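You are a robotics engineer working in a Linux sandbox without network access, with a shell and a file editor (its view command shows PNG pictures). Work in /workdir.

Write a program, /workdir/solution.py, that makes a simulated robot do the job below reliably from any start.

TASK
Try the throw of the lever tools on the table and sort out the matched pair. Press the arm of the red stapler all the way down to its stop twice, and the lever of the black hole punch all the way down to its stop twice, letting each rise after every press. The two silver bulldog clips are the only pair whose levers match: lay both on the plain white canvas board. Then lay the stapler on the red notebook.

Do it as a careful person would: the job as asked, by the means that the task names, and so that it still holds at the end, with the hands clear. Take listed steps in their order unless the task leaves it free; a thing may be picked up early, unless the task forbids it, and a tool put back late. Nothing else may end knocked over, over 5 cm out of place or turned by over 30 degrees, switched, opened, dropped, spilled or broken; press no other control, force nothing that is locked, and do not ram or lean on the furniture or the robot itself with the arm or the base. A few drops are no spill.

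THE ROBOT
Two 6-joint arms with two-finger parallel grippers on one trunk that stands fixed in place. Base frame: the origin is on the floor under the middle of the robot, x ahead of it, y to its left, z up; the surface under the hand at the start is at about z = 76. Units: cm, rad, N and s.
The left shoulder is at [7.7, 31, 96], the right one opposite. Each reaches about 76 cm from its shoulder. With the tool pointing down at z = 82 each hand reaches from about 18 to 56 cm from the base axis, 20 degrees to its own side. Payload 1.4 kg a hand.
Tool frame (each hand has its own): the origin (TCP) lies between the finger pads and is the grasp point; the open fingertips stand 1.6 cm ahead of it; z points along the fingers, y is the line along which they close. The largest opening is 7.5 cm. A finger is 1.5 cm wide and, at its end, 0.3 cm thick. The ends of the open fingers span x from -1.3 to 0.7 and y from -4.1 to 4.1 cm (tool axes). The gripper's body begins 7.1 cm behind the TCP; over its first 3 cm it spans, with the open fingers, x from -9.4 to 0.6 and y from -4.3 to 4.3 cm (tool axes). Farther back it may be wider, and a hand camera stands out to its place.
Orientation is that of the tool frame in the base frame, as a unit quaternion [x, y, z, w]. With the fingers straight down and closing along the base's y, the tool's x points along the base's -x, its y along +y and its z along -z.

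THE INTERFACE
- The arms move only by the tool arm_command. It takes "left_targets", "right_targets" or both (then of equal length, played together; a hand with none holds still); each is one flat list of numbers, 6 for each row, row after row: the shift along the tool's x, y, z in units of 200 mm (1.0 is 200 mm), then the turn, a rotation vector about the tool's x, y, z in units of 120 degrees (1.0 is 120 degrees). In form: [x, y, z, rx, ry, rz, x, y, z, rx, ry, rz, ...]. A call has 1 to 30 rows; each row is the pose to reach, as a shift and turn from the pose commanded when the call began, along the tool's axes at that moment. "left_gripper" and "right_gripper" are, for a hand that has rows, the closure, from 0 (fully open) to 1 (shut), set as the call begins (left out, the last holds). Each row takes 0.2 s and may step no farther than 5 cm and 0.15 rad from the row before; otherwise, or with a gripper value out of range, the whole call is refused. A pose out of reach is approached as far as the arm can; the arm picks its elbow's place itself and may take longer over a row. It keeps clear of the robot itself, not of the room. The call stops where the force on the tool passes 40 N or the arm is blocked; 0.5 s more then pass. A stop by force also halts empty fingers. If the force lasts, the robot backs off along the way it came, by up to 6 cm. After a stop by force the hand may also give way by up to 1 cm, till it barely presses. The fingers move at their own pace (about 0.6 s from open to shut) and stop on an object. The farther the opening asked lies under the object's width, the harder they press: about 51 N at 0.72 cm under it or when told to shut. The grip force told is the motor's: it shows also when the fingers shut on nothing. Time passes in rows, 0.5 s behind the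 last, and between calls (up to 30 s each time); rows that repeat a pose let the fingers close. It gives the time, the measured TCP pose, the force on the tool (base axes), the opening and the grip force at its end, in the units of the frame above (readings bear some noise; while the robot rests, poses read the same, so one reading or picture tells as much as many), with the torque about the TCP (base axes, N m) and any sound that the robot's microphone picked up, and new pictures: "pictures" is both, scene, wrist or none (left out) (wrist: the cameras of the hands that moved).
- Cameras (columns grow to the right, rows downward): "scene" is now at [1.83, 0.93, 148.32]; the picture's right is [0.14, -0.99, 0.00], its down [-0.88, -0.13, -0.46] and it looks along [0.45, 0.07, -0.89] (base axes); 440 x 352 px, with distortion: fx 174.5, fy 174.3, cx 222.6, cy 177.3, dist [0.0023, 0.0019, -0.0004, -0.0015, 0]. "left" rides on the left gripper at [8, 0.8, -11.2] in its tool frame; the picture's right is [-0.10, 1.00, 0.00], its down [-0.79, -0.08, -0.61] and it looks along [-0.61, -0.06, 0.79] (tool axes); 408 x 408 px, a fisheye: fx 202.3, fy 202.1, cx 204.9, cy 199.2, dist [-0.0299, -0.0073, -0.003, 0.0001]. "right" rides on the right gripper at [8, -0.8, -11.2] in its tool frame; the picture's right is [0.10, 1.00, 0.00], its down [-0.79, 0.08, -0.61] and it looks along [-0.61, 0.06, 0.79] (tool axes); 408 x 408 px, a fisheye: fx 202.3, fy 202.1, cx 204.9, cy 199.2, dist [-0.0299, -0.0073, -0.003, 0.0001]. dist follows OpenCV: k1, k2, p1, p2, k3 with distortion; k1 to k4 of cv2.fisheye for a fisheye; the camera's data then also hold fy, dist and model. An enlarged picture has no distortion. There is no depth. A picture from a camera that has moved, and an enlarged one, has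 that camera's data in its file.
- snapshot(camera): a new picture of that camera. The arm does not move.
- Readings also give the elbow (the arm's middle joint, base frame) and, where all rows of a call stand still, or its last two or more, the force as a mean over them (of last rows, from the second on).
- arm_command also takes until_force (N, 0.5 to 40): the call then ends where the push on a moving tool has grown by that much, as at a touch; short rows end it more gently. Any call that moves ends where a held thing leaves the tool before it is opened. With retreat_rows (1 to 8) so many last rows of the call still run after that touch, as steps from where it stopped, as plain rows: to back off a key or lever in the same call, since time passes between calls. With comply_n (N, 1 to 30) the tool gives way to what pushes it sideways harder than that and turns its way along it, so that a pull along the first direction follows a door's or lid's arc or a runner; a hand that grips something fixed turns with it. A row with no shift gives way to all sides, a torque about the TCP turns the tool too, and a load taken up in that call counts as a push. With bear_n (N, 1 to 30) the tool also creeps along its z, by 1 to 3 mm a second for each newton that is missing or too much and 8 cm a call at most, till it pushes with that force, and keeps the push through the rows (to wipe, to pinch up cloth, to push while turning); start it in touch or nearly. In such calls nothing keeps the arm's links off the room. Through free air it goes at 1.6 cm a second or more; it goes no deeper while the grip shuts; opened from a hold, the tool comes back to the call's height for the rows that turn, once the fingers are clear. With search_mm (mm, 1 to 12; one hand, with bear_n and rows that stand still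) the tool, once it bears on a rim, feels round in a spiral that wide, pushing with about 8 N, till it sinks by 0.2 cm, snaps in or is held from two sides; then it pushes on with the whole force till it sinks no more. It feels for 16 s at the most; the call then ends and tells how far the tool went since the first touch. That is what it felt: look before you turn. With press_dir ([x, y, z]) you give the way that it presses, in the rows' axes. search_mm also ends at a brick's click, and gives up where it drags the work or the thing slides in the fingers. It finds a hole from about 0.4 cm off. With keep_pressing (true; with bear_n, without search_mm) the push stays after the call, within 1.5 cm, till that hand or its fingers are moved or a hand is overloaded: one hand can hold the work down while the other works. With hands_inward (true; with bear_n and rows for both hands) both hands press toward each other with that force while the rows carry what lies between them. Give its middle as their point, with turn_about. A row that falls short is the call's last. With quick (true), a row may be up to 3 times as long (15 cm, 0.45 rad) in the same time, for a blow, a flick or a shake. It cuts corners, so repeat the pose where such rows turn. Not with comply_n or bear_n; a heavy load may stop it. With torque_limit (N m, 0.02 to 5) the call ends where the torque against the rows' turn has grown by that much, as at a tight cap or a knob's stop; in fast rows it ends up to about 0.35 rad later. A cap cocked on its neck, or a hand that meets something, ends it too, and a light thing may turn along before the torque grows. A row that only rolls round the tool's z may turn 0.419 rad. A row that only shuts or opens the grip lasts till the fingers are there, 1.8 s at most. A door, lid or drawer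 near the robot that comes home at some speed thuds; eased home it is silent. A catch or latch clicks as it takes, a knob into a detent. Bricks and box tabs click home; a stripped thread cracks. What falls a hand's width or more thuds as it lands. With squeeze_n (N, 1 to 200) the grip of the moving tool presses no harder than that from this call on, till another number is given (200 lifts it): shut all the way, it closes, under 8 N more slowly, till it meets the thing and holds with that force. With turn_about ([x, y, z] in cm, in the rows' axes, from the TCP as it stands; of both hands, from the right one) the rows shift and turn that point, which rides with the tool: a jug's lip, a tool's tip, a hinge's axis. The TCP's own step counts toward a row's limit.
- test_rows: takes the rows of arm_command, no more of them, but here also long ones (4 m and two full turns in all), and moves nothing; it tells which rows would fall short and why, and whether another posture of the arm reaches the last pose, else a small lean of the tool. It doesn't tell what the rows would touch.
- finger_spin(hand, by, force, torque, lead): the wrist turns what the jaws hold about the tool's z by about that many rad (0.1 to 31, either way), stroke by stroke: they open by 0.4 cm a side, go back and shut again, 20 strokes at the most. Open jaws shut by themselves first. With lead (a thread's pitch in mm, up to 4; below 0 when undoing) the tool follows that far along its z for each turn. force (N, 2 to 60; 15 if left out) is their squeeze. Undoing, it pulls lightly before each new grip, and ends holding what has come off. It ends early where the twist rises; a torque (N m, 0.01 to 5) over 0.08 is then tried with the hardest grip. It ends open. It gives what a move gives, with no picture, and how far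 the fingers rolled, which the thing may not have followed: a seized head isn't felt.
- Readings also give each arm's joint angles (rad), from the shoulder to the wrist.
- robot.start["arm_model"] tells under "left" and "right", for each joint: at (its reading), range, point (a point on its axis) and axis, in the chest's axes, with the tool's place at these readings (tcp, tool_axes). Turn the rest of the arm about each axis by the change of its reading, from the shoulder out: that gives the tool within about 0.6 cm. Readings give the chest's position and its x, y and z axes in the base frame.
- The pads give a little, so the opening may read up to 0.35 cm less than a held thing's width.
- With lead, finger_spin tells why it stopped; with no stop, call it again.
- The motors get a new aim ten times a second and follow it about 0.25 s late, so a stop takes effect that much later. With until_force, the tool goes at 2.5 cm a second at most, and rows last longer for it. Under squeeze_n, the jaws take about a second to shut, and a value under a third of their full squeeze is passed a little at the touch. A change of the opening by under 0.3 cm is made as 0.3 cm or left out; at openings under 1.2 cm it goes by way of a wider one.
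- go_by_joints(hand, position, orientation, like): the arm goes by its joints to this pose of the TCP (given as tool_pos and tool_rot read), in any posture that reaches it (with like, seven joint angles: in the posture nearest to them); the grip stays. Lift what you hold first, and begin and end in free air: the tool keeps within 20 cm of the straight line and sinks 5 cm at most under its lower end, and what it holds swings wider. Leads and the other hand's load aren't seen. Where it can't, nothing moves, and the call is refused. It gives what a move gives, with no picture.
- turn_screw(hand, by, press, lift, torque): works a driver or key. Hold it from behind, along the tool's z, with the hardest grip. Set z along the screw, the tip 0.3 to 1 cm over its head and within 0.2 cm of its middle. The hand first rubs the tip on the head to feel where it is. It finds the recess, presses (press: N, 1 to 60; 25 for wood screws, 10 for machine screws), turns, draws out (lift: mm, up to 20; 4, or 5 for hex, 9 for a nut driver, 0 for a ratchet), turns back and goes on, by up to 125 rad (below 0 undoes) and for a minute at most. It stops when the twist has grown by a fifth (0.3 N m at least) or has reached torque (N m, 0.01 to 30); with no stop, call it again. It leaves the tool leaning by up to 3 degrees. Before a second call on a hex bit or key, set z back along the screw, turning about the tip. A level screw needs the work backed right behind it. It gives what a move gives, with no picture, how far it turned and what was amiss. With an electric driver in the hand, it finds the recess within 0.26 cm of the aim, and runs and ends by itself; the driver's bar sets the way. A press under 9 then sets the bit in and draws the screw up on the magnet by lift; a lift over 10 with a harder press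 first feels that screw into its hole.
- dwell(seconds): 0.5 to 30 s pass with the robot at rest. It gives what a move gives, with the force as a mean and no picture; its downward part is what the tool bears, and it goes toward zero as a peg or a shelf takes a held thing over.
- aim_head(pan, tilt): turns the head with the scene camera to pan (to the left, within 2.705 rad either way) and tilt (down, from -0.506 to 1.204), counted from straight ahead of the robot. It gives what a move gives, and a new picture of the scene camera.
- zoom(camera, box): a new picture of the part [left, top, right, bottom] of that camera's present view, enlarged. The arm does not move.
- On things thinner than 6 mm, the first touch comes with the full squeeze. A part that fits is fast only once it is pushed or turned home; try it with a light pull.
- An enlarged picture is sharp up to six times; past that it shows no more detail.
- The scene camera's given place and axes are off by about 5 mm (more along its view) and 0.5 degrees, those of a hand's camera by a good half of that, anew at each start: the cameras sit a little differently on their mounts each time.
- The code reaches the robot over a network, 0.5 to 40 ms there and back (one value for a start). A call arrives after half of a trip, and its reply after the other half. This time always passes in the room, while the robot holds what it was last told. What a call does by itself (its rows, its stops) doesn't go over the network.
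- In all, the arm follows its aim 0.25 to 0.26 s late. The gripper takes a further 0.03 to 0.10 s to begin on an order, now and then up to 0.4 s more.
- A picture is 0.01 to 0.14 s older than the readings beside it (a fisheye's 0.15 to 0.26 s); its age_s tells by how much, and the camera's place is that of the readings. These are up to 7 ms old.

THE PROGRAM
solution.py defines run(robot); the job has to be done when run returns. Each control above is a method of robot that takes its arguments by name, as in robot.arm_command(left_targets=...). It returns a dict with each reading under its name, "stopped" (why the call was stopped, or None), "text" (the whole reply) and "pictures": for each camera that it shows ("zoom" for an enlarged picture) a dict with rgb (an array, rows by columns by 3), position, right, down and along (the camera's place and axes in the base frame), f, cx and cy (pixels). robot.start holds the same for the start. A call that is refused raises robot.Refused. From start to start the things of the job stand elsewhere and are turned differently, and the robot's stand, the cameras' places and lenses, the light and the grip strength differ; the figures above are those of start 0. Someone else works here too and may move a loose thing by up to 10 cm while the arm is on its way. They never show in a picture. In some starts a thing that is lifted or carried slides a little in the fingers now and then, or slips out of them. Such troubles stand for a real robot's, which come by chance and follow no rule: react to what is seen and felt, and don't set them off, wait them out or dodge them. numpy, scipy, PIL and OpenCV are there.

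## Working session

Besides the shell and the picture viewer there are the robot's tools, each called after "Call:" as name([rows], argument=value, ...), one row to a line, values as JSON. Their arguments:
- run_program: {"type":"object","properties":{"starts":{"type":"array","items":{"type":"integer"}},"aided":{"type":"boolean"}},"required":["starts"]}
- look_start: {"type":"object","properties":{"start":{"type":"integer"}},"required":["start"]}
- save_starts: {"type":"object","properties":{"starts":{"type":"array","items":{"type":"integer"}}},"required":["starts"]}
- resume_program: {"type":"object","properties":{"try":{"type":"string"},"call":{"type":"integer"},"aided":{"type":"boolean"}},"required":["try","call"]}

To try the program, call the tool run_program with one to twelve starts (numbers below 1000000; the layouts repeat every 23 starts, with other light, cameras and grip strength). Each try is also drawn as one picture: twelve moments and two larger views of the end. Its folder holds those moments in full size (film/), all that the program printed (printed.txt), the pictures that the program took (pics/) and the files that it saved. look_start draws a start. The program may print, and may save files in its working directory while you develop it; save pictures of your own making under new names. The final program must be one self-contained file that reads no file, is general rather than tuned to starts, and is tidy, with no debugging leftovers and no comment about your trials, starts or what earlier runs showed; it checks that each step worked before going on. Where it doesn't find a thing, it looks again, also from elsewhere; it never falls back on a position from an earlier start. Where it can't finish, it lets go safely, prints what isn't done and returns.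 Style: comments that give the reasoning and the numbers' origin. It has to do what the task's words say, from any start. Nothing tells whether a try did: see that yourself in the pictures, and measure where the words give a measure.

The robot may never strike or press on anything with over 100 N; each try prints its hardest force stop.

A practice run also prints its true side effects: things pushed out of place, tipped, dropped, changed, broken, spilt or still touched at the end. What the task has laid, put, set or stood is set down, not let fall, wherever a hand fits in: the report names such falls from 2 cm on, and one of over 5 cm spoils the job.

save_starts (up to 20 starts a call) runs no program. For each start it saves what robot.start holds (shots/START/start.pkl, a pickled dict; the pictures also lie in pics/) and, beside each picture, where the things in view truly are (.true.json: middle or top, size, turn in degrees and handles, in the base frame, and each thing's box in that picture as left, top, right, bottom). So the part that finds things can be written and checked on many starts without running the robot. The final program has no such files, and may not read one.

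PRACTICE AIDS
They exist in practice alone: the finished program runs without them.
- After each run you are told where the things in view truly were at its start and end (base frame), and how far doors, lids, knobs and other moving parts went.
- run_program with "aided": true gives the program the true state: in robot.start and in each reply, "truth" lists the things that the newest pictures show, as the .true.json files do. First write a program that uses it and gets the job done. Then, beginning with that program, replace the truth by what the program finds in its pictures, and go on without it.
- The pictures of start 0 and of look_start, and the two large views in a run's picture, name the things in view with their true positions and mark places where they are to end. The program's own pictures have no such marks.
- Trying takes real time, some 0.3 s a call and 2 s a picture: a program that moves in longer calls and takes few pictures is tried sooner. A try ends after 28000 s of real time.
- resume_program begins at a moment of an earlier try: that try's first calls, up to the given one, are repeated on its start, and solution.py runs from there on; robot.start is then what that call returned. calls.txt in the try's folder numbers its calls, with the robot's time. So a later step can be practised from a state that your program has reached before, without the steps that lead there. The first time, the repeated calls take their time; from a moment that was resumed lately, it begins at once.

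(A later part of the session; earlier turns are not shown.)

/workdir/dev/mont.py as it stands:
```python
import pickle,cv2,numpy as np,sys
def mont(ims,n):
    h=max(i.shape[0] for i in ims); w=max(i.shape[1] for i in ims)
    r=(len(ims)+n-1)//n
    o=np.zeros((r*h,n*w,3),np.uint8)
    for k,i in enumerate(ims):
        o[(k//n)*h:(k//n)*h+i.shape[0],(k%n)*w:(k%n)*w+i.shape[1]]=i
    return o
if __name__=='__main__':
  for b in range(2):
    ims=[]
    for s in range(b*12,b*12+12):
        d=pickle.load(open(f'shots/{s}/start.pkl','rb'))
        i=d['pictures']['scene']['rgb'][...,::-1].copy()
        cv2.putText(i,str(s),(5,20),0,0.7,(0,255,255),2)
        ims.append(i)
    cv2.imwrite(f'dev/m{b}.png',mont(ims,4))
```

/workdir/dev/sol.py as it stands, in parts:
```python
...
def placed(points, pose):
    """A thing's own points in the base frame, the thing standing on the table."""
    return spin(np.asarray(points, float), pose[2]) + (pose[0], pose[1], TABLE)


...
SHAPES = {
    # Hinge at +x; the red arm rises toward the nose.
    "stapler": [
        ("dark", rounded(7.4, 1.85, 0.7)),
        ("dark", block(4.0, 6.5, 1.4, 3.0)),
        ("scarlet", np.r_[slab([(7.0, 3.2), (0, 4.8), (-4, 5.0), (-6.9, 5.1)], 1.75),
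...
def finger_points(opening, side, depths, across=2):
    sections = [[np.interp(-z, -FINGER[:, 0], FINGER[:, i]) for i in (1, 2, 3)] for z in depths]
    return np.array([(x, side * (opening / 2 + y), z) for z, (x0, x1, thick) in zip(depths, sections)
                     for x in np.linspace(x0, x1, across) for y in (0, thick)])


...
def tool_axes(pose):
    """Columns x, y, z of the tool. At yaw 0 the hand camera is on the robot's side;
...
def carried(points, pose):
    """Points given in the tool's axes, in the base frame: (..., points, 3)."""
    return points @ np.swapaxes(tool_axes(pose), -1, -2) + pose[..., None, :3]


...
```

```bash
cd /workdir; grep -v " fit " runs/013_start11/log.txt | cut -c1-330 | sed -n '55,85p'
```

```text
48 move right 90.3 [ 33.7  -18.    85.9    1.57   0.  ] err [ 0.   -0.15 -0.04] F [-0.2, 0.3, 2.2] w 0.0 None  []
49 move right 92.0 [ 33.7  -18.    83.7    1.57   0.  ] err [-0.22 -0.25  0.48] F [0.0, 0.2, 7.2] w 0.0 None  []
50 move right 93.4 [ 33.7  -18.    82.7    1.57   0.  ] err [-0.47 -0.25  0.88] F [-1.0, 0.1, 9.2] w 0.0 None  []
51 move right 94.7 [ 33.7  -18.    81.7    1.57   0.  ] err [-0.65 -0.28  1.21] F [-3.2, 0.9, 13.0] w 0.0 None  []
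52 move right 96.0 [ 33.7  -18.    80.7    1.57   0.  ] err [-0.74 -0.27  1.84] F [-3.6, 0.8, 17.9] w 0.0 None thud []
53 move right 97.3 [ 33.7  -18.    79.7    1.57   0.  ] err [-0.73 -0.29  2.74] F [-6.0, 0.3, 24.4] w 0.0 None  []
53 stroke [[6.67, 0.52], [9.44, 1.12], [12.36, 1.79], [18.22, 2.16], [24.22, 2.26]]
54 move right 99.4 [ 33.7  -18.    86.7    1.57   0.  ] err [-0.02 -0.28  0.01] F [0.3, -0.3, -1.9] w 0.0 None  []
55 move right 100.2 [ 33.7  -18.    88.5    1.57   0.  ] err [-0.05 -0.37 -0.12] F [-0.2, 0.6, -2.2] w 0.0 None  []
56 move right 105.3 [ 24.   -43.    97.    -0.4    0.15] err [ 0.19 -0.12 -0.2 ] F [-1.5, 0.6, -1.2] w 7.49 None  []
61 things {'notebook': [[56.29, -6.06, 0.33]], 'board': [[38.57, 0.17, 0.0]], 'hole punch': [[37.1, -17.7, 0.02]], 'stapler': [[36.19, 20.86, 0.67]], 'clip': [[20.17, 10.17, 1.57], [22.93, -16.5, -0.04]]}
62 test_rows right hand would fall short: row 4, 5, 6, 7, 8, 9, 10, 11, 12 (row 4: the arm would meet the robot's body; short by 0.4 cm and 0.0 rad; another posture of the arm reaches the last pose)
63 test_rows left hand would fall short: row 6, 7, 8, 9, 10, 11, 12 (row 6: the arm would meet the robot's body; short by 0.4 cm and 0.0 rad; another posture of the arm reaches the last pose)
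64 test_rows right hand would fall short: row 4, 5, 6, 7, 8, 9, 10, 11, 12 (row 4: the arm would meet the robot's body; short by 0.4 cm and 0.0 rad; another posture of the arm reaches the last pose)
65 test_rows right hand would fall short: row 4, 5, 6, 7, 8, 9, 10, 11, 12 (row 4: the arm would meet the robot's body; short by 0.4 cm and 0.0 rad; another posture of the arm reaches the last pose)
66 test_rows right hand would fall short: row 4, 5, 6, 7, 8, 9, 10, 11, 12 (row 4: the arm would meet the robot's body; short by 0.4 cm and 0.0 rad; another posture of the arm reaches the last pose)
67 test_rows right hand would fall short: row 4, 5, 6, 7, 8, 9, 10, 11, 12 (row 4: the arm would meet the robot's body; short by 0.4 cm and 0.0 rad; another posture of the arm reaches the last pose)
68 test_rows right hand would fall short: row 4, 5, 6, 7, 8, 9, 10, 11, 12 (row 4: the arm would meet the robot's body; short by 0.4 cm and 0.0 rad; another posture of the arm reaches the last pose)
69 test_rows right hand would fall short: row 4, 5, 6, 7, 8, 9, 10, 11, 12 (row 4: the arm would meet the robot's body; short by 0.4 cm and 0.0 rad; another posture of the arm reaches the last pose)
70 test_rows right hand would fall short: row 4, 5, 6, 7, 8, 9, 10, 11, 12, 13 (row 4: the arm would meet the robot's body; short by 0.4 cm and 0.0 rad; another posture of the arm reaches the last pose)
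71 test_rows right hand would fall short: row 4, 5, 6, 7, 8, 9, 10, 11, 12, 13 (row 4: the arm would meet the robot's body; short by 0.4 cm and 0.0 rad; another posture of the arm reaches the last pose)
72 test_rows right hand would fall short: row 4, 5, 6, 7, 8, 9, 10, 11, 12, 13 (row 4: the arm would meet the robot's body; short by 0.4 cm and 0.0 rad; another posture of the arm reaches the last pose)
73 test_rows right hand would fall short: row 4, 5, 6, 7, 8, 9, 10, 11, 12, 13 (row 4: the arm would meet the robot's body; short by 0.4 cm and 0.0 rad; another posture of the arm reaches the last pose)
74 test_rows right hand would fall short: row 4, 5, 6, 7, 8, 9, 10, 11, 12, 13 (row 4: the arm would meet the robot's body; short by 0.4 cm and 0.0 rad; another posture of the arm reaches the last pose)
75 test_rows right hand would fall short: row 4, 5, 6, 7, 8, 9, 10, 11, 12, 13 (row 4: the arm would meet the robot's body; short by 0.4 cm and 0.0 rad; another posture of the arm reaches the last pose)
76 test_rows right hand would fall short: row 4, 5, 6, 7, 8, 9, 10, 11, 12, 13 (row 4: the arm would meet the robot's body; short by 0.4 cm and 0.0 rad; another posture of the arm reaches the last pose)
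77 test_rows right hand would fall short: row 4, 5, 6, 7, 8, 9, 10, 11, 12, 13 (row 4: the arm would meet the robot's body; short by 0.4 cm and 0.0 rad; another posture of the arm reaches the last pose)
78 test_rows right hand would fall short: row 4, 5, 6, 7, 8, 9, 10, 11, 12, 13 (row 4: the arm would meet the robot's body; short by 0.4 cm and 0.0 rad; another posture of the arm reaches the last pose)
79 test_rows right hand would fall short: row 4, 5, 6, 7, 8, 9, 10, 11, 12, 13 (row 4: the arm would meet the robot's body; short by 0.4 cm and 0.0 rad; another posture of the arm reaches the last pose)
80 test_rows right hand would fall short: row 4, 5, 6, 7, 8, 9, 10, 11, 12, 13 (row 4: the arm would meet the robot's body; short by 0.4 cm and 0.0 rad; another posture of the arm reaches the last pose)
81 test_rows right hand would fall short: row 4, 5, 6, 7, 8, 9, 10, 11, 12, 13 (row 4: the arm would meet the robot's body; short by 0.4 cm and 0.0 rad; another posture of the arm reaches the last pose)
```

View /workdir/runs/013_start1/film.png

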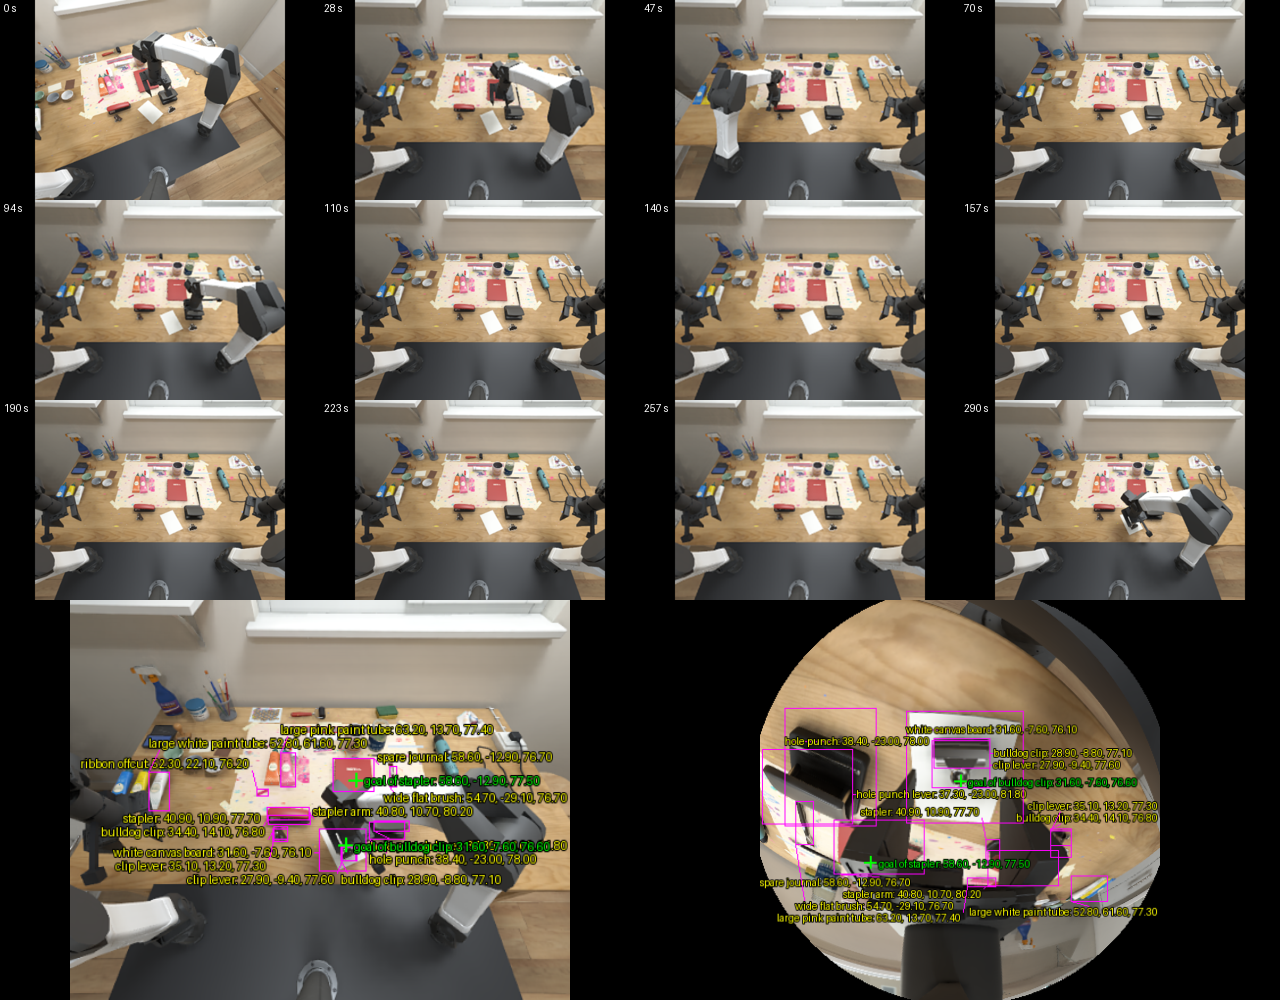

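```bash
cd /workdir; ls runs/013_start1 | head -50; ls runs/013_start1/film; cat dev/m.py; cat dev/rp.py; cat dev/p.py
```

```text
calls.txt
film
film.png
log.pkl
log.txt
pics
printed.txt
solution.py
v007.jpg
v014.jpg
v023.jpg
v037.jpg
v040.jpg
v049.jpg
v063.jpg
v066.jpg
v075.jpg
v078.jpg
v089.jpg
v092.jpg
v102.jpg
v106.jpg
v116.jpg
v120.jpg
v130.jpg
v134.jpg
v144.jpg
v148.jpg
v158.jpg
v162.jpg
v174.jpg
v178.jpg
v188.jpg
v192.jpg
v201.jpg
w014.pkl
w023.pkl
w040.pkl
w049.pkl
w066.pkl
w078.pkl
w092.pkl
w106.pkl
w120.pkl
w134.pkl
w148.pkl
w162.pkl
w178.pkl
w192.pkl
w201.pkl
00_0s.png
01_28s.png
02_47s.png
03_70s.png
04_94s.png
05_110s.png
06_140s.png
07_157s.png
08_190s.png
09_223s.png
10_257s.png
11_290s.png
import sys,cv2,glob
sys.path.insert(0,'/workdir/dev')
from mont import mont
# usage: m.py out ncols scale files...
out,n,sc=sys.argv[1],int(sys.argv[2]),float(sys.argv[3])
ims=[]
for f in sys.argv[4:]:
    i=cv2.imread(f); i=cv2.resize(i,None,fx=sc,fy=sc,interpolation=cv2.INTER_CUBIC if sc>1 else cv2.INTER_AREA)
    cv2.putText(i,f.split('/')[-1][:-4],(3,14),0,0.5,(0,255,255),1); ims.append(i)
cv2.imwrite(out,mont(ims,n))
# replay a logged run through the run's own solution.py, with hooks
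import pickle,sys,re,os
import numpy as np,cv2
class End(Exception): pass
def replay(run,hook,src=None):
    st,lg=pickle.load(open(f'/workdir/runs/{run}/log.pkl','rb'))
    s=open(src or f'/workdir/runs/{run}/solution.py').read().split('# ---- development harness')[0]
    G={'DEBUG':lambda *a:None,'DEBUG_VIEW':lambda *a:None}; exec(s,G)
    class R:
        start=st; i=0
        class Refused(Exception): pass
        def __getattr__(self,n):
            def f(**k):
                if R.i>=len(lg) or lg[R.i][0]!=n: raise End
                R.i+=1; return lg[R.i-1][-1]
            return f
    hook(G,R)
    try: G['run'](R())
    except End: print('end at',R.i)
    return G
# offline planner test from the saved truths
import pickle,json,glob,time,sys
L=[]
def DEBUG(*a): L.append(a)
def DEBUG_VIEW(*a): pass
exec(open('/workdir/dev/sol.py').read())
np.set_printoptions(suppress=True,linewidth=200,precision=2)
Arm.reaches=lambda s,*p: True
names={'bulldog clip':'clip','spare journal':'notebook','white canvas board':'board','hole punch':'hole punch','stapler':'stapler'}
def layout(n):
    th={k:[] for k in names.values()}
    for s in (n,n+23):
      for f in glob.glob(f'/workdir/shots/{s}/pics/*.true.json'):
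        for t in json.load(open(f))['things']:
            k=names.get(t['name'])
            if k:
                p=np.array([*t['centre'][:2],np.radians(t['yaw']+90*(k=='hole punch'))])
                if len(th[k])<(2 if k=='clip' else 1) and all(np.hypot(*(p-q)[:2])>3.5 for q in th[k]): th[k].append(p)
    return th
blank=View(looking_down((2,0,148)),np.ones((*MAP_SIZE,3),np.float32),np.ones(MAP_SIZE,bool))
def trial(n,th):
    st=pickle.load(open(f'/workdir/shots/{n}/start.pkl','rb')); arms=[Arm(h,st) for h in('left','right')]
    if any(len(v)<(2 if k=='clip' else 1) for k,v in th.items()): print(n,'missing',{k:len(v) for k,v in th.items()}); 
    o=[];t0=time.time()
    for k in('stapler','hole punch'):
        if not th[k]: continue
        try: a,tu,ti=plan_press(arms,k,th[k][0],Obstacles(blank,th,th[k][0]),[]); o.append(f'{a.name[0]}{ti:.1f}')
        except Setback: o.append('FAIL')
    def tr(k,t,target,other=None):
      for _ in range(3):
        L.clear()
        try: g,op,sp,ro=plan_laying(arms,k,t,target,other,Obstacles(blank,th,t),th,[])
        except Setback: o.append('| FAIL'); return
        th[k]=[sp if p is t else p for p in th[k]]
        o.append(f'| c{"/".join("%.1f"%l[2] for l in L)} {g.arm.name[0]}{"R" if g.width<2 else ""} f{g.flip:.0f} x{g.point[0]} t{g.tilt} o{op:.1f} h{ro[0][2]-g.pose(t,0)[2]:.1f} '+(f'in{inset(footprint(k,sp),target,th[target][0]).min():.1f}' if support(th,sp) else f'RELAY{sp}'))
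        t=sp
        if support(th,sp): return
    if th['board']:
        cl=sorted(th['clip'],key=lambda c:np.hypot(*(c-th['board'][0])[:2]))
        for i,c in enumerate(cl): tr('clip',c,'board',*cl[i+1:])
    if th['stapler'] and th['notebook']: tr('stapler',th['stapler'][0],'notebook')
    print(n,*o,flush=True,end=' '); print(f'{time.time()-t0:.0f}s')
if __name__=='__main__':
    for n in map(int,sys.argv[1:]): trial(n,layout(n))
```

```bash
cd /workdir; export OMP_NUM_THREADS=1; cat > /tmp/c1.py <<'E'
def DEBUG(*a): pass
def DEBUG_VIEW(*a): pass
exec(open('/workdir/dev/sol.py').read())
np.set_printoptions(suppress=True,linewidth=200,precision=2)
from scipy.spatial import ConvexHull
punch=np.array([39.03,-21.93,0.0])
pose=np.array([27.86,-20.31,77.89,0.21,0.15])
c=placed(SHAPES['hole punch'][2][1],punch); H=ConvexHull(c).equations
for d,name in ((np.linspace(1.6,-6.5,7),'sparse'),(np.linspace(1.6,-6.5,80),'dense')):
  for s in (1,-1):
    p=carried(finger_points(7.5,s,d,3),pose)
    dist=(p@H[:,:3].T+H[:,3]).max(1); i=dist.argmin()
    print(name,s,dist[i],p[i],finger_points(7.5,s,d,3)[i])
# lever tip edge in tool frame at the rest pose actually reached
for pp in ([27.38,-20.53,78.19],[27.37,-20.37,77.96],[27.55,-20.39,78.28]):
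    q=np.r_[pp,pose[3:]]
    e=placed([(-4.8,y,z) for y in (-3.5,-2,4,5.2) for z in (7.45,)],punch)
    print(((e-q[:3])@tool_axes(q)).round(2).tolist())
E
python3 /tmp/c1.py; grep -v " fit " runs/013_start1/log.txt | cut -c1-250 | tail -32; ls dev; ls runs
```

```text
sparse 1 1.2875539386132893 [ 32.94 -15.39  84.  ] [-6.84  3.75 -5.15]
sparse -1 0.6076801551285911 [ 34.51 -22.73  84.  ] [-6.84 -3.75 -5.15]
dense 1 1.2921289154321016 [ 32.96 -15.39  84.03] [-6.87  3.75 -5.17]
dense -1 -0.016381926168619998 [ 34.32 -24.93  83.41] [-6.12 -5.87 -4.65]
[[-6.4, -6.22, -4.35], [-6.71, -4.75, -4.31], [-7.95, 1.11, -4.12], [-8.19, 2.29, -4.08]]
[[-6.41, -6.38, -4.58], [-6.72, -4.91, -4.54], [-7.96, 0.96, -4.35], [-8.2, 2.13, -4.31]]
[[-6.19, -6.32, -4.29], [-6.5, -4.85, -4.25], [-7.74, 1.01, -4.06], [-7.99, 2.19, -4.02]]
183 move right 256.6 [ 24.   -43.    97.    -0.4    0.15] err [-0.1  -0.05  0.12] F [-1.2, 1.9, -1.7] w 7.48 None  []
188 things {'notebook': [[59.77, -12.1, 1.53]], 'board': [[32.63, -6.41, 1.99]], 'hole punch': [[39.23, -22.03, 0.0]], 'stapler': [[42.1, 12.03, 4.71]], 'clip': [[28.98, -20.07, 3.36], [35.42, 15.44, 5.31]]}
189 test_rows every row is in reach
189 plan clip 26.77971419802891 right 5.1 3.141592653589793 [0.7  0.   0.95] 0.15 7.5 [29.61 -7.75  3.56] [[27.9, -20.3, 81.1, 0.2, 0.2], [28.2, -14.3, 81.1, 0.3, 0.2], [28.6, -8.2, 81.1, 0.4, 0.2]]
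190 test_rows every row is in reach
190 plan clip 26.5603843415099 right 5.1 3.141592653589793 [0.7  0.   0.95] 0.15 7.5 [ 26.   -20.     3.14] [[27.9, -20.3, 80.1, 0.2, 0.2], [26.4, -20.2, 80.1, 0.1, 0.2], [24.9, -20.0, 80.1, 0.0, 0.2]]
191 move right 261.8 [ 27.24 -20.45  88.5    0.21   0.15] err [-0.12  0.2  -0.01] F [-2.8, -2.0, 0.1] w 7.48 None  []
192 move right 263.8 [ 27.6  -20.37  82.39   0.21   0.15] err [-0.13  0.38  0.01] F [-0.6, -0.2, 1.5] w 7.48 None  []
192 register right [-0.02  0.04 -0.   -0.07  0.02 -0.05]
192 confirm clip 0.73 [0. 0. 0.]
193 move right 265.9 [ 27.73 -20.34  80.09   0.21   0.15] err [ 0.01 -0.17  0.1 ] F [-0.8, 0.7, 1.8] w 7.48 None  []
194 move right 267.4 [ 27.86 -20.31  77.89   0.21   0.15] err [-0.28 -0.25  0.5 ] F [-1.9, 2.2, 6.9] w 7.45 None  []
195 move right 268.4 [ 27.86 -20.31  77.89   0.21   0.15] err [-0.5  -0.19 -0.07] F [-3.7, 0.2, 7.4] w 7.48 None  []
196 move right 269.3 [ 27.86 -20.31  77.89   0.21   0.15] err [-0.4  -0.25 -0.05] F [-4.7, 2.6, 5.7] w 7.45 None  []
197 move right 270.3 [ 27.86 -20.31  77.89   0.21   0.15] err [-0.44 -0.22  0.01] F [-6.2, 1.6, 6.9] w 7.48 None  []
198 move right 271.8 [ 27.86 -20.31  77.89   0.21   0.15] err [-0.15 -0.75  0.01] F [-4.8, -1.4, 4.3] w 4.96 None  []
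198 gripped 4.96
199 move right 273.3 [ 27.86 -20.31  81.09   0.21   0.15] err [ 1.31  0.2  -0.16] F [-0.2, -0.8, -2.3] w 4.96 None  []
200 move right 274.3 [ 27.86 -20.31  81.09   0.21   0.15] err [-0.05  0.11  0.08] F [0.0, -1.4, -3.4] w 4.96 None  []
201 move right 276.8 [28.56 -8.22 81.09  0.42  0.15] err [-0.23  0.27  0.02] F [-2.6, -3.0, 0.4] w 4.96 None  []
201 register right [-0.12 -0.11 -0.03 -0.17 -0.11 -0.03]
201 confirm board 0.8 [-0.05 -0.13  0.  ]
202 move right 278.6 [28.56 -8.22 81.09  0.42  0.15] err [-0.09 -0.07 -0.05] F [-2.4, -1.6, -0.3] w 4.96 None  []
203 move right 279.7 [28.56 -8.22 80.59  0.42  0.15] err [-0.1  -0.07 -0.13] F [-1.2, 0.5, 1.8] w 4.96 None  []
204 move right 280.8 [28.56 -8.22 80.09  0.42  0.15] err [-0.14 -0.1  -0.06] F [-0.7, 0.7, 1.8] w 4.96 None  []
205 move right 281.9 [28.56 -8.22 79.59  0.42  0.15] err [-0.26 -0.15 -0.02] F [-0.3, 0.3, 1.6] w 4.96 None  []
206 move right 283.1 [28.56 -8.22 79.09  0.42  0.15] err [-0.25 -0.14  0.04] F [0.2, -0.2, 0.9] w 4.96 None  []
207 move right 284.2 [28.56 -8.22 78.59  0.42  0.15] err [-0.2  -0.12  0.01] F [-0.5, -0.2, 2.3] w 4.96 None  []
208 move right 285.4 [28.56 -8.22 78.09  0.42  0.15] err [-0.18 -0.14  0.22] F [-0.1, 0.3, 3.8] w 4.96 None  []
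209 move right 286.5 [28.56 -8.22 77.59  0.42  0.15] err [-0.17 -0.15  0.71] F [-2.1, -1.6, 7.1] w 4.96 None  []
210 move right 288.7 [28.56 -8.22 77.59  0.42  0.15] err [-0.24 -0.18  0.75] F [-0.6, -1.2, 0.0] w 6.66 None  []
211 move right 290.4 [28.32 -8.33 82.69  0.42  0.15] err [-0.22 -0.08  0.06] F [1.2, -1.2, -2.8] w 6.66 None  []
a.png
b.png
base.py
build.sh
data.py
dbg.py
draw.py
fr.py
m.py
m0.png
m1.png
mont.py
o1.txt
o2.txt
p.py
plot.py
pr.py
pr2.py
q.py
q2.py
q3.py
q4.py
regs.pkl
rp.py
shapes.py
sol.py
surv
t.py
t2.py
t3.py
tab.py
views.pkl
views9.pkl
vis.py
002_start1
004_start0
005_start0
006_start18
006_start2
006_start7
007_start23
008_start5
009_start0
010_start1
010_start18
010_start5
011_start1
012_start11
013_start1
013_start11
013_start5
```

```bash
cd /workdir; grep -v " fit " runs/013_start5/log.txt | cut -c1-200 | sed -n '72,200p' | grep -v register
```

```text
64 stroke [[5.89, 0.17], [7.34, 0.64], [10.07, 1.04], [11.06, 1.56], [12.51, 1.78], [15.14, 1.98], [18.01, 2.04], [20.6, 2.09], [23.67, 2.15]]
65 move right 119.8 [ 61.42 -19.94  86.84  -0.52   0.52] err [0.04 0.13 0.83] F [-4.4, -0.8, -0.5] w 0.0 None  []
66 move right 120.6 [ 61.09 -19.75  88.5   -0.52   0.52] err [-0.2   0.12 -0.15] F [-9.9, -3.4, -1.8] w 0.0 None  []
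67 move right 124.9 [ 24.   -43.    97.    -0.4    0.15] err [ 0.06 -0.35 -0.03] F [1.7, -0.2, -1.3] w 7.47 None  []
72 things {'notebook': [[71.83, 1.17, 2.61]], 'board': [[45.67, -12.17, 2.26]], 'hole punch': [[64.88, -17.93, 0.79]], 'stapler': [[33.86, 12.77, 2.84]], 'clip': [[38.5, 0.26, 1.75], [50.23, -22.15, 6
73 test_rows every row is in reach
73 plan clip 0.9804693363963559 right 5.1 0 [0.7  0.   0.95] 0.3 7.5 [ 43.13 -14.27   6.98] [[50.4, -22.2, 80.0, -0.2, 0.3], [46.8, -18.2, 80.0, 0.3, 0.3], [43.2, -14.2, 80.0, 0.7, 0.3]]
74 move right 132.1 [ 49.05 -21.94  88.5   -0.17   0.3 ] err [-0.21  0.62  0.44] F [2.0, 0.1, 0.7] w 7.47 None  []
75 move right 134.0 [ 49.8  -22.07  82.32  -0.17   0.3 ] err [-0.07  0.62  0.45] F [-1.7, 0.2, 2.4] w 7.47 None  []
75 confirm clip 0.69 [-0.1   0.02 -0.04]
76 move right 136.4 [ 49.99 -22.1   80.02  -0.21   0.3 ] err [ 0.07 -0.03  0.07] F [-3.3, 0.3, 0.4] w 7.47 None  []
77 move right 138.0 [ 50.25 -22.16  77.82  -0.21   0.3 ] err [-0.   -0.09 -0.  ] F [-0.1, 1.2, 1.9] w 7.47 None  []
78 move right 139.5 [ 50.25 -22.16  77.82  -0.21   0.3 ] err [ 0.01 -0.05 -0.01] F [-4.0, -0.5, 1.9] w 4.96 None  []
78 gripped 4.96
79 move right 140.8 [ 50.25 -22.16  80.02  -0.21   0.3 ] err [-0.11 -0.12 -0.55] F [0.8, 0.1, -3.0] w 4.96 None  []
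80 move right 141.8 [ 50.25 -22.16  80.02  -0.21   0.3 ] err [-0.03  0.06 -0.06] F [1.4, 0.2, -3.1] w 4.96 None  []
81 move right 144.9 [ 43.22 -14.2   80.02   0.69   0.3 ] err [ 0.31 -0.11  0.08] F [4.5, 1.4, -1.9] w 4.96 None  []
81 confirm board 0.79 [0. 0. 0.]
82 move right 147.0 [ 43.22 -14.2   80.12   0.69   0.3 ] err [-0.11 -0.1  -0.  ] F [3.1, 0.9, -1.3] w 4.96 None  []
83 move right 148.1 [ 43.22 -14.2   79.62   0.69   0.3 ] err [-0.07 -0.03  0.14] F [-0.9, -0.2, 1.2] w 4.96 None  []
84 move right 149.2 [ 43.22 -14.2   79.12   0.69   0.3 ] err [-0.13 -0.04  0.22] F [-0.5, -0.5, 2.0] w 4.96 None  []
85 move right 150.3 [ 43.22 -14.2   78.62   0.69   0.3 ] err [-0.12 -0.07  0.15] F [-0.3, 0.5, 1.6] w 4.96 None  []
86 move right 151.5 [ 43.22 -14.2   78.12   0.69   0.3 ] err [-0.15 -0.1   0.21] F [0.2, 0.8, 1.0] w 4.96 None  []
87 move right 152.6 [ 43.22 -14.2   77.62   0.69   0.3 ] err [-0.05 -0.08  0.51] F [-2.9, -0.7, 5.0] w 4.96 None  []
88 move right 154.5 [ 43.22 -14.2   77.62   0.69   0.3 ] err [-0.07 -0.06  0.57] F [-0.3, -0.1, 0.6] w 6.67 None  []
89 move right 156.3 [ 42.79 -14.56  82.62   0.69   0.3 ] err [-0.2  -0.07  0.06] F [-2.7, -0.3, -2.3] w 6.67 None  []
90 move right 157.4 [ 42.23 -15.02  88.5    0.69   0.3 ] err [-0.14 -0.24  0.16] F [3.6, 2.0, -1.9] w 6.67 None  []
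91 move right 160.9 [ 24.   -43.    97.    -0.4    0.15] err [ 0.11 -0.28 -0.34] F [-2.3, 3.5, -1.2] w 7.47 None  []
96 things {'notebook': [[71.83, 1.17, 2.61]], 'board': [[45.67, -12.17, 2.26]], 'hole punch': [[64.88, -17.93, 0.79]], 'stapler': [[33.76, 12.8, 2.84]], 'clip': [[43.19, -14.35, 6.98], [38.5, 0.26, 1.
97 test_rows every row is in reach
97 plan clip 1.3850579469004525 right 5.1 0 [0.7  0.   0.95] 0.15 7.5 [ 48.05 -10.19   6.98] [[38.5, 0.5, 80.1, 1.7, 0.2], [43.4, -4.8, 80.1, 1.2, 0.2], [48.2, -10.0, 80.1, 0.7, 0.2]]
98 move right 168.1 [38.57 -0.12 88.5   1.75  0.15] err [-0.18 -0.05  0.19] F [-6.6, -7.4, -2.1] w 7.47 None  []
99 move right 170.0 [38.5   0.24 82.39  1.75  0.15] err [-0.08 -0.06  0.32] F [-0.4, -0.8, 1.9] w 7.47 None  []
99 confirm clip 0.63 [ 0.08  0.12 -0.04]
100 move right 172.6 [38.56  0.49 80.09  1.71  0.15] err [0.13 0.07 0.04] F [0.3, -0.1, 1.3] w 7.47 None  []
101 move right 174.1 [38.54  0.63 77.89  1.71  0.15] err [0.12 0.06 0.05] F [0.5, -0.5, 2.4] w 7.47 None  []
102 move right 175.8 [38.54  0.63 77.89  1.71  0.15] err [-0.11  0.02  0.03] F [-0.6, 0.8, 3.3] w 4.99 None  []
102 gripped 4.99
103 move right 177.1 [38.54  0.63 80.09  1.71  0.15] err [-0.15 -0.01 -0.38] F [4.2, 4.6, -2.1] w 4.99 None  []
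104 move right 178.1 [38.54  0.63 80.09  1.71  0.15] err [0.05 0.16 0.12] F [-0.2, 0.6, -1.4] w 4.99 None  []
105 move right 181.4 [ 48.25 -10.02  80.09   0.69   0.15] err [-0.09  0.15  0.23] F [-6.0, -2.9, 0.5] w 4.99 None  []
105 confirm board 0.82 [ 0.06 -0.08  0.  ]
106 move right 183.9 [ 48.25 -10.02  79.79   0.69   0.15] err [-0.03  0.   -0.11] F [-4.8, -2.7, 0.1] w 4.99 None  []
107 move right 185.0 [ 48.25 -10.02  79.29   0.69   0.15] err [-0.11 -0.04 -0.19] F [-2.7, -0.6, 1.0] w 4.99 None  []
108 move right 186.1 [ 48.25 -10.02  78.79   0.69   0.15] err [ 0.06  0.08 -0.02] F [0.4, 0.2, 0.3] w 4.99 None  []
109 move right 187.3 [ 48.25 -10.02  78.29   0.69   0.15] err [0.02 0.01 0.04] F [-0.1, -0.1, 1.6] w 4.99 None  []
110 move right 188.4 [ 48.25 -10.02  77.79   0.69   0.15] err [0.04 0.02 0.35] F [0.5, 0.3, 2.9] w 4.99 None  []
111 move right 189.9 [ 48.25 -10.02  77.79   0.69   0.15] err [0.18 0.03 0.36] F [2.2, 1.0, 3.1] w 6.7 None  []
112 move right 191.4 [ 48.04 -10.2   82.69   0.69   0.15] err [-0.1  -0.05 -0.33] F [0.8, 0.7, -2.1] w 6.7 None  []
113 move right 192.5 [ 47.77 -10.42  88.5    0.69   0.15] err [-0.03  0.06 -0.45] F [6.2, 2.7, -1.5] w 6.7 None  []
114 move right 196.7 [ 24.   -43.    97.    -0.4    0.15] err [-0.66  0.35 -0.02] F [0.4, 1.5, -2.4] w 7.5 None  []
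119 things {'notebook': [[71.83, 1.17, 2.61]], 'board': [[45.3, -11.56, 2.26]], 'hole punch': [[64.88, -17.93, 0.79]], 'stapler': [[33.76, 12.8, 2.84]], 'clip': [[42.89, -13.83, 6.98], [47.8, -9.88, 6
120 test_rows every row is in reach
120 plan stapler 5.095895993027186 left 3.6 3.141592653589793 [0.5 0.  4. ] 0 7.5 [46.   10.    3.14] [[33.0, 13.0, 84.0, -0.3, 0.0], [39.1, 11.5, 84.0, -0.2, 0.0], [45.2, 10.0, 84.0, 0.0, 0.0]]
121 move left 204.5 [33.   13.04 88.5  -0.3   0.  ] err [0.53 0.14 0.19] F [-4.0, 3.8, -1.3] w 7.5 None  []
122 move left 206.0 [33.   13.04 84.5  -0.3   0.  ] err [0.52 0.11 0.13] F [-1.0, 1.2, 1.5] w 7.5 None  []
122 confirm stapler 0.84 [ 0.1  -0.03  0.  ]
123 move left 208.4 [33.09 13.01 82.2  -0.3   0.  ] err [ 0.   -0.01 -0.13] F [1.7, 0.5, 0.4] w 7.5 None  []
124 move left 209.9 [33.09 13.01 80.   -0.3   0.  ] err [-0.    0.03  0.04] F [-0.8, 0.8, 1.7] w 7.5 None  []
125 move left 211.7 [33.09 13.01 80.   -0.3   0.  ] err [ 0.01  0.02 -0.04] F [0.5, -1.2, 1.3] w 3.47 None  []
125 gripped 3.47
126 move left 213.4 [33.09 13.01 84.   -0.3   0.  ] err [ 0.    0.13 -0.43] F [1.6, -1.1, -6.7] w 3.47 None  []
127 move left 214.3 [33.09 13.01 84.   -0.3   0.  ] err [ 0.03  0.06 -0.01] F [0.3, -0.1, -3.9] w 3.47 None  []
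128 move left 216.8 [45.2 10.  84.   0.   0. ] err [ 0.1   0.03 -0.02] F [-6.1, 2.5, -4.2] w 3.47 None  []
129 move left 218.8 [45.2  10.   84.01  0.    0.  ] err [-0.17  0.04 -0.4 ] F [11.1, -5.0, -2.8] w 3.47 None  []
130 move left 219.8 [45.2  10.   84.01  0.    0.  ] err [-0.05  0.02 -0.05] F [0.4, 0.1, -3.8] w 3.47 None  []
131 move left 220.9 [45.2  10.   83.51  0.    0.  ] err [ 0.16 -0.03  0.12] F [2.6, -1.0, -2.1] w 3.47 None  []
132 move left 222.0 [45.2  10.   83.01  0.    0.  ] err [0.19 0.01 0.3 ] F [-0.2, -0.9, -0.9] w 3.47 None  []
133 move left 223.1 [45.2  10.   82.51  0.    0.  ] err [0.11 0.04 0.32] F [0.5, 0.1, -1.3] w 3.47 None  []
134 move left 224.2 [45.2  10.   82.01  0.    0.  ] err [0.06 0.03 0.35] F [-0.8, 1.1, -1.1] w 3.47 None  []
135 move left 225.4 [45.2  10.   81.51  0.    0.  ] err [0.13 0.03 0.39] F [-0.6, 0.8, -1.1] w 3.47 None  []
136 move left 226.5 [45.2  10.   81.01  0.    0.  ] err [0.09 0.01 0.44] F [0.2, 1.3, -0.8] w 3.47 None  []
137 move left 227.6 [45.2  10.   80.51  0.    0.  ] err [0.06 0.02 0.46] F [-1.1, 0.3, -0.6] w 3.47 None  []
138 move left 228.7 [45.2  10.   80.01  0.    0.  ] err [ 0.15 -0.02  0.46] F [-0.3, 0.1, -0.6] w 3.47 None  []
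139 move left 229.8 [45.2  10.   79.51  0.    0.  ] err [ 0.13 -0.06  0.53] F [-1.1, 0.0, 0.2] w 3.47 None  []
140 move left 231.0 [45.2  10.   79.01  0.    0.  ] err [ 0.15 -0.07  0.99] F [1.0, -0.8, 2.6] w 3.47 None  []
141 move left 232.5 [45.2  10.   79.01  0.    0.  ] err [ 0.14 -0.02  0.96] F [-1.5, 0.6, 1.4] w 5.15 None  []
142 move left 234.2 [45.2 10.  84.5  0.   0. ] err [0.25 0.04 0.7 ] F [-0.9, -0.3, -2.4] w 5.15 None  []
143 move left 235.3 [45.2 10.  88.5  0.   0. ] err [0.03 0.17 0.69] F [0.5, -0.9, -2.4] w 5.15 None  []
144 move left 239.4 [24.   43.   97.    0.4   0.15] err [-0.36  0.14  0.22] F [1.0, -1.5, -1.8] w 7.47 None  []
149 things {'notebook': [[71.83, 1.17, 2.61]], 'board': [[45.3, -11.56, 2.26]], 'hole punch': [[64.88, -17.93, 0.79]], 'stapler': [[46.1, 10.0, 3.17]], 'clip': [[42.89, -13.83, 6.98], [47.8, -9.88, 6.
150 test_rows every row is in reach
150 plan stapler 5.742513550497042 right 3.6 3.141592653589793 [3.5  0.   3.64] 0.87 7.5 [70.79  0.39  3.66] [[42.4, 9.9, 83.4, 0.0, 0.9], [55.0, 4.2, 83.4, 0.3, 0.9], [67.6, -1.4, 83.4, 0.5, 0.9]]
151 move right 247.1 [38.1   9.78 88.5   0.03  0.87] err [-0.53  0.47  0.66] F [-2.2, -8.0, -0.5] w 7.5 None  []
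152 move right 248.8 [40.28  9.84 83.91  0.03  0.87] err [-0.32  0.23  0.74] F [-0.3, 0.6, 2.1] w 7.5 None  []
152 confirm stapler 0.63 [-0.5  -0.01 -0.01]
153 move right 251.3 [40.86  9.92 81.61  0.01  0.87] err [-0.04 -0.02  0.02] F [-1.1, -3.2, 1.1] w 7.5 None  []
154 move right 252.8 [41.91  9.94 79.41  0.01  0.87] err [-0.1  -0.01 -0.22] F [-2.9, -4.4, 1.9] w 7.5 None  []
155 move right 254.6 [41.91  9.94 79.41  0.01  0.87] err [-0.08  0.06 -0.22] F [-3.0, -5.3, 0.9] w 3.44 None  []
155 gripped 3.44
156 move right 256.3 [41.91  9.94 83.41  0.01  0.87] err [-0.6  -0.58 -1.86] F [-1.3, -0.6, -5.5] w 3.44 None  []
157 move right 257.2 [41.91  9.94 83.41  0.01  0.87] err [-0.21  0.07 -0.21] F [0.2, 1.3, -3.4] w 3.44 None  []
158 move right 261.3 [67.58 -1.43 83.41  0.51  0.87] err [-0.46  0.03 -0.05] F [-7.0, -2.7, -1.3] w 3.44 None  []
158 confirm notebook 0.82 [-0.41 -0.69  0.01]
159 move right 263.1 [67.58 -1.43 83.16  0.51  0.87] err [-0.35 -0.08 -1.13] F [10.5, 5.4, -3.6] w 3.44 None  []
160 move right 264.0 [67.58 -1.43 83.16  0.51  0.87] err [-0.01  0.13  0.35] F [-1.5, -0.9, -4.4] w 3.44 None  []
161 move right 264.9 [67.58 -1.43 83.16  0.51  0.87] err [0.1  0.17 0.67] F [-7.0, -3.7, -1.4] w 3.44 None  []
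162 move right 266.1 [67.58 -1.43 82.66  0.51  0.87] err [0.11 0.14 0.35] F [-13.4, -5.9, -2.0] w 3.44 None  []
163 move right 267.2 [67.58 -1.43 82.16  0.51  0.87] err [0.04 0.11 0.49] F [-5.5, -1.9, -1.0] w 3.44 None  []
164 move right 268.3 [67.58 -1.43 81.66  0.51  0.87] err [0.12 0.13 0.56] F [-4.6, -2.0, -0.5] w 3.44 None  []
165 move right 269.4 [67.58 -1.43 81.16  0.51  0.87] err [0.06 0.1  0.43] F [-4.9, -2.0, -1.4] w 3.44 None  []
166 move right 270.5 [67.58 -1.43 80.66  0.51  0.87] err [0.25 0.19 0.84] F [-1.0, -0.1, -1.2] w 3.44 None  []
167 move right 271.7 [67.58 -1.43 80.16  0.51  0.87] err [0.23 0.14 0.4 ] F [-5.6, -2.2, -0.1] w 3.44 None  []
168 move right 273.2 [67.58 -1.43 80.16  0.51  0.87] err [0.75 0.42 0.96] F [-5.8, -2.8, -0.2] w 5.24 None  []
169 move right 274.9 [65.72 -2.48 85.31  0.51  0.87] err [0.88 0.55 2.22] F [9.4, 4.7, -0.5] w 5.24 None  []
170 move right 275.8 [64.4  -3.22 88.5   0.51  0.87] err [0.75 0.5  2.16] F [-2.2, -0.7, -1.4] w 5.24 None  []
171 move right 281.1 [ 24.   -43.    97.    -0.4    0.15] err [ 0.28 -0.18 -1.78] F [-1.1, 1.7, -1.9] w 7.5 None  []
176 things {'notebook': [[71.83, 1.17, 2.61]], 'board': [[45.3, -11.56, 2.26]], 'hole punch': [[64.88, -17.93, 0.79]], 'stapler': [[71.81, 0.62, 3.68]], 'clip': [[42.89, -13.83, 6.98], [47.8, -9.88, 6
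```

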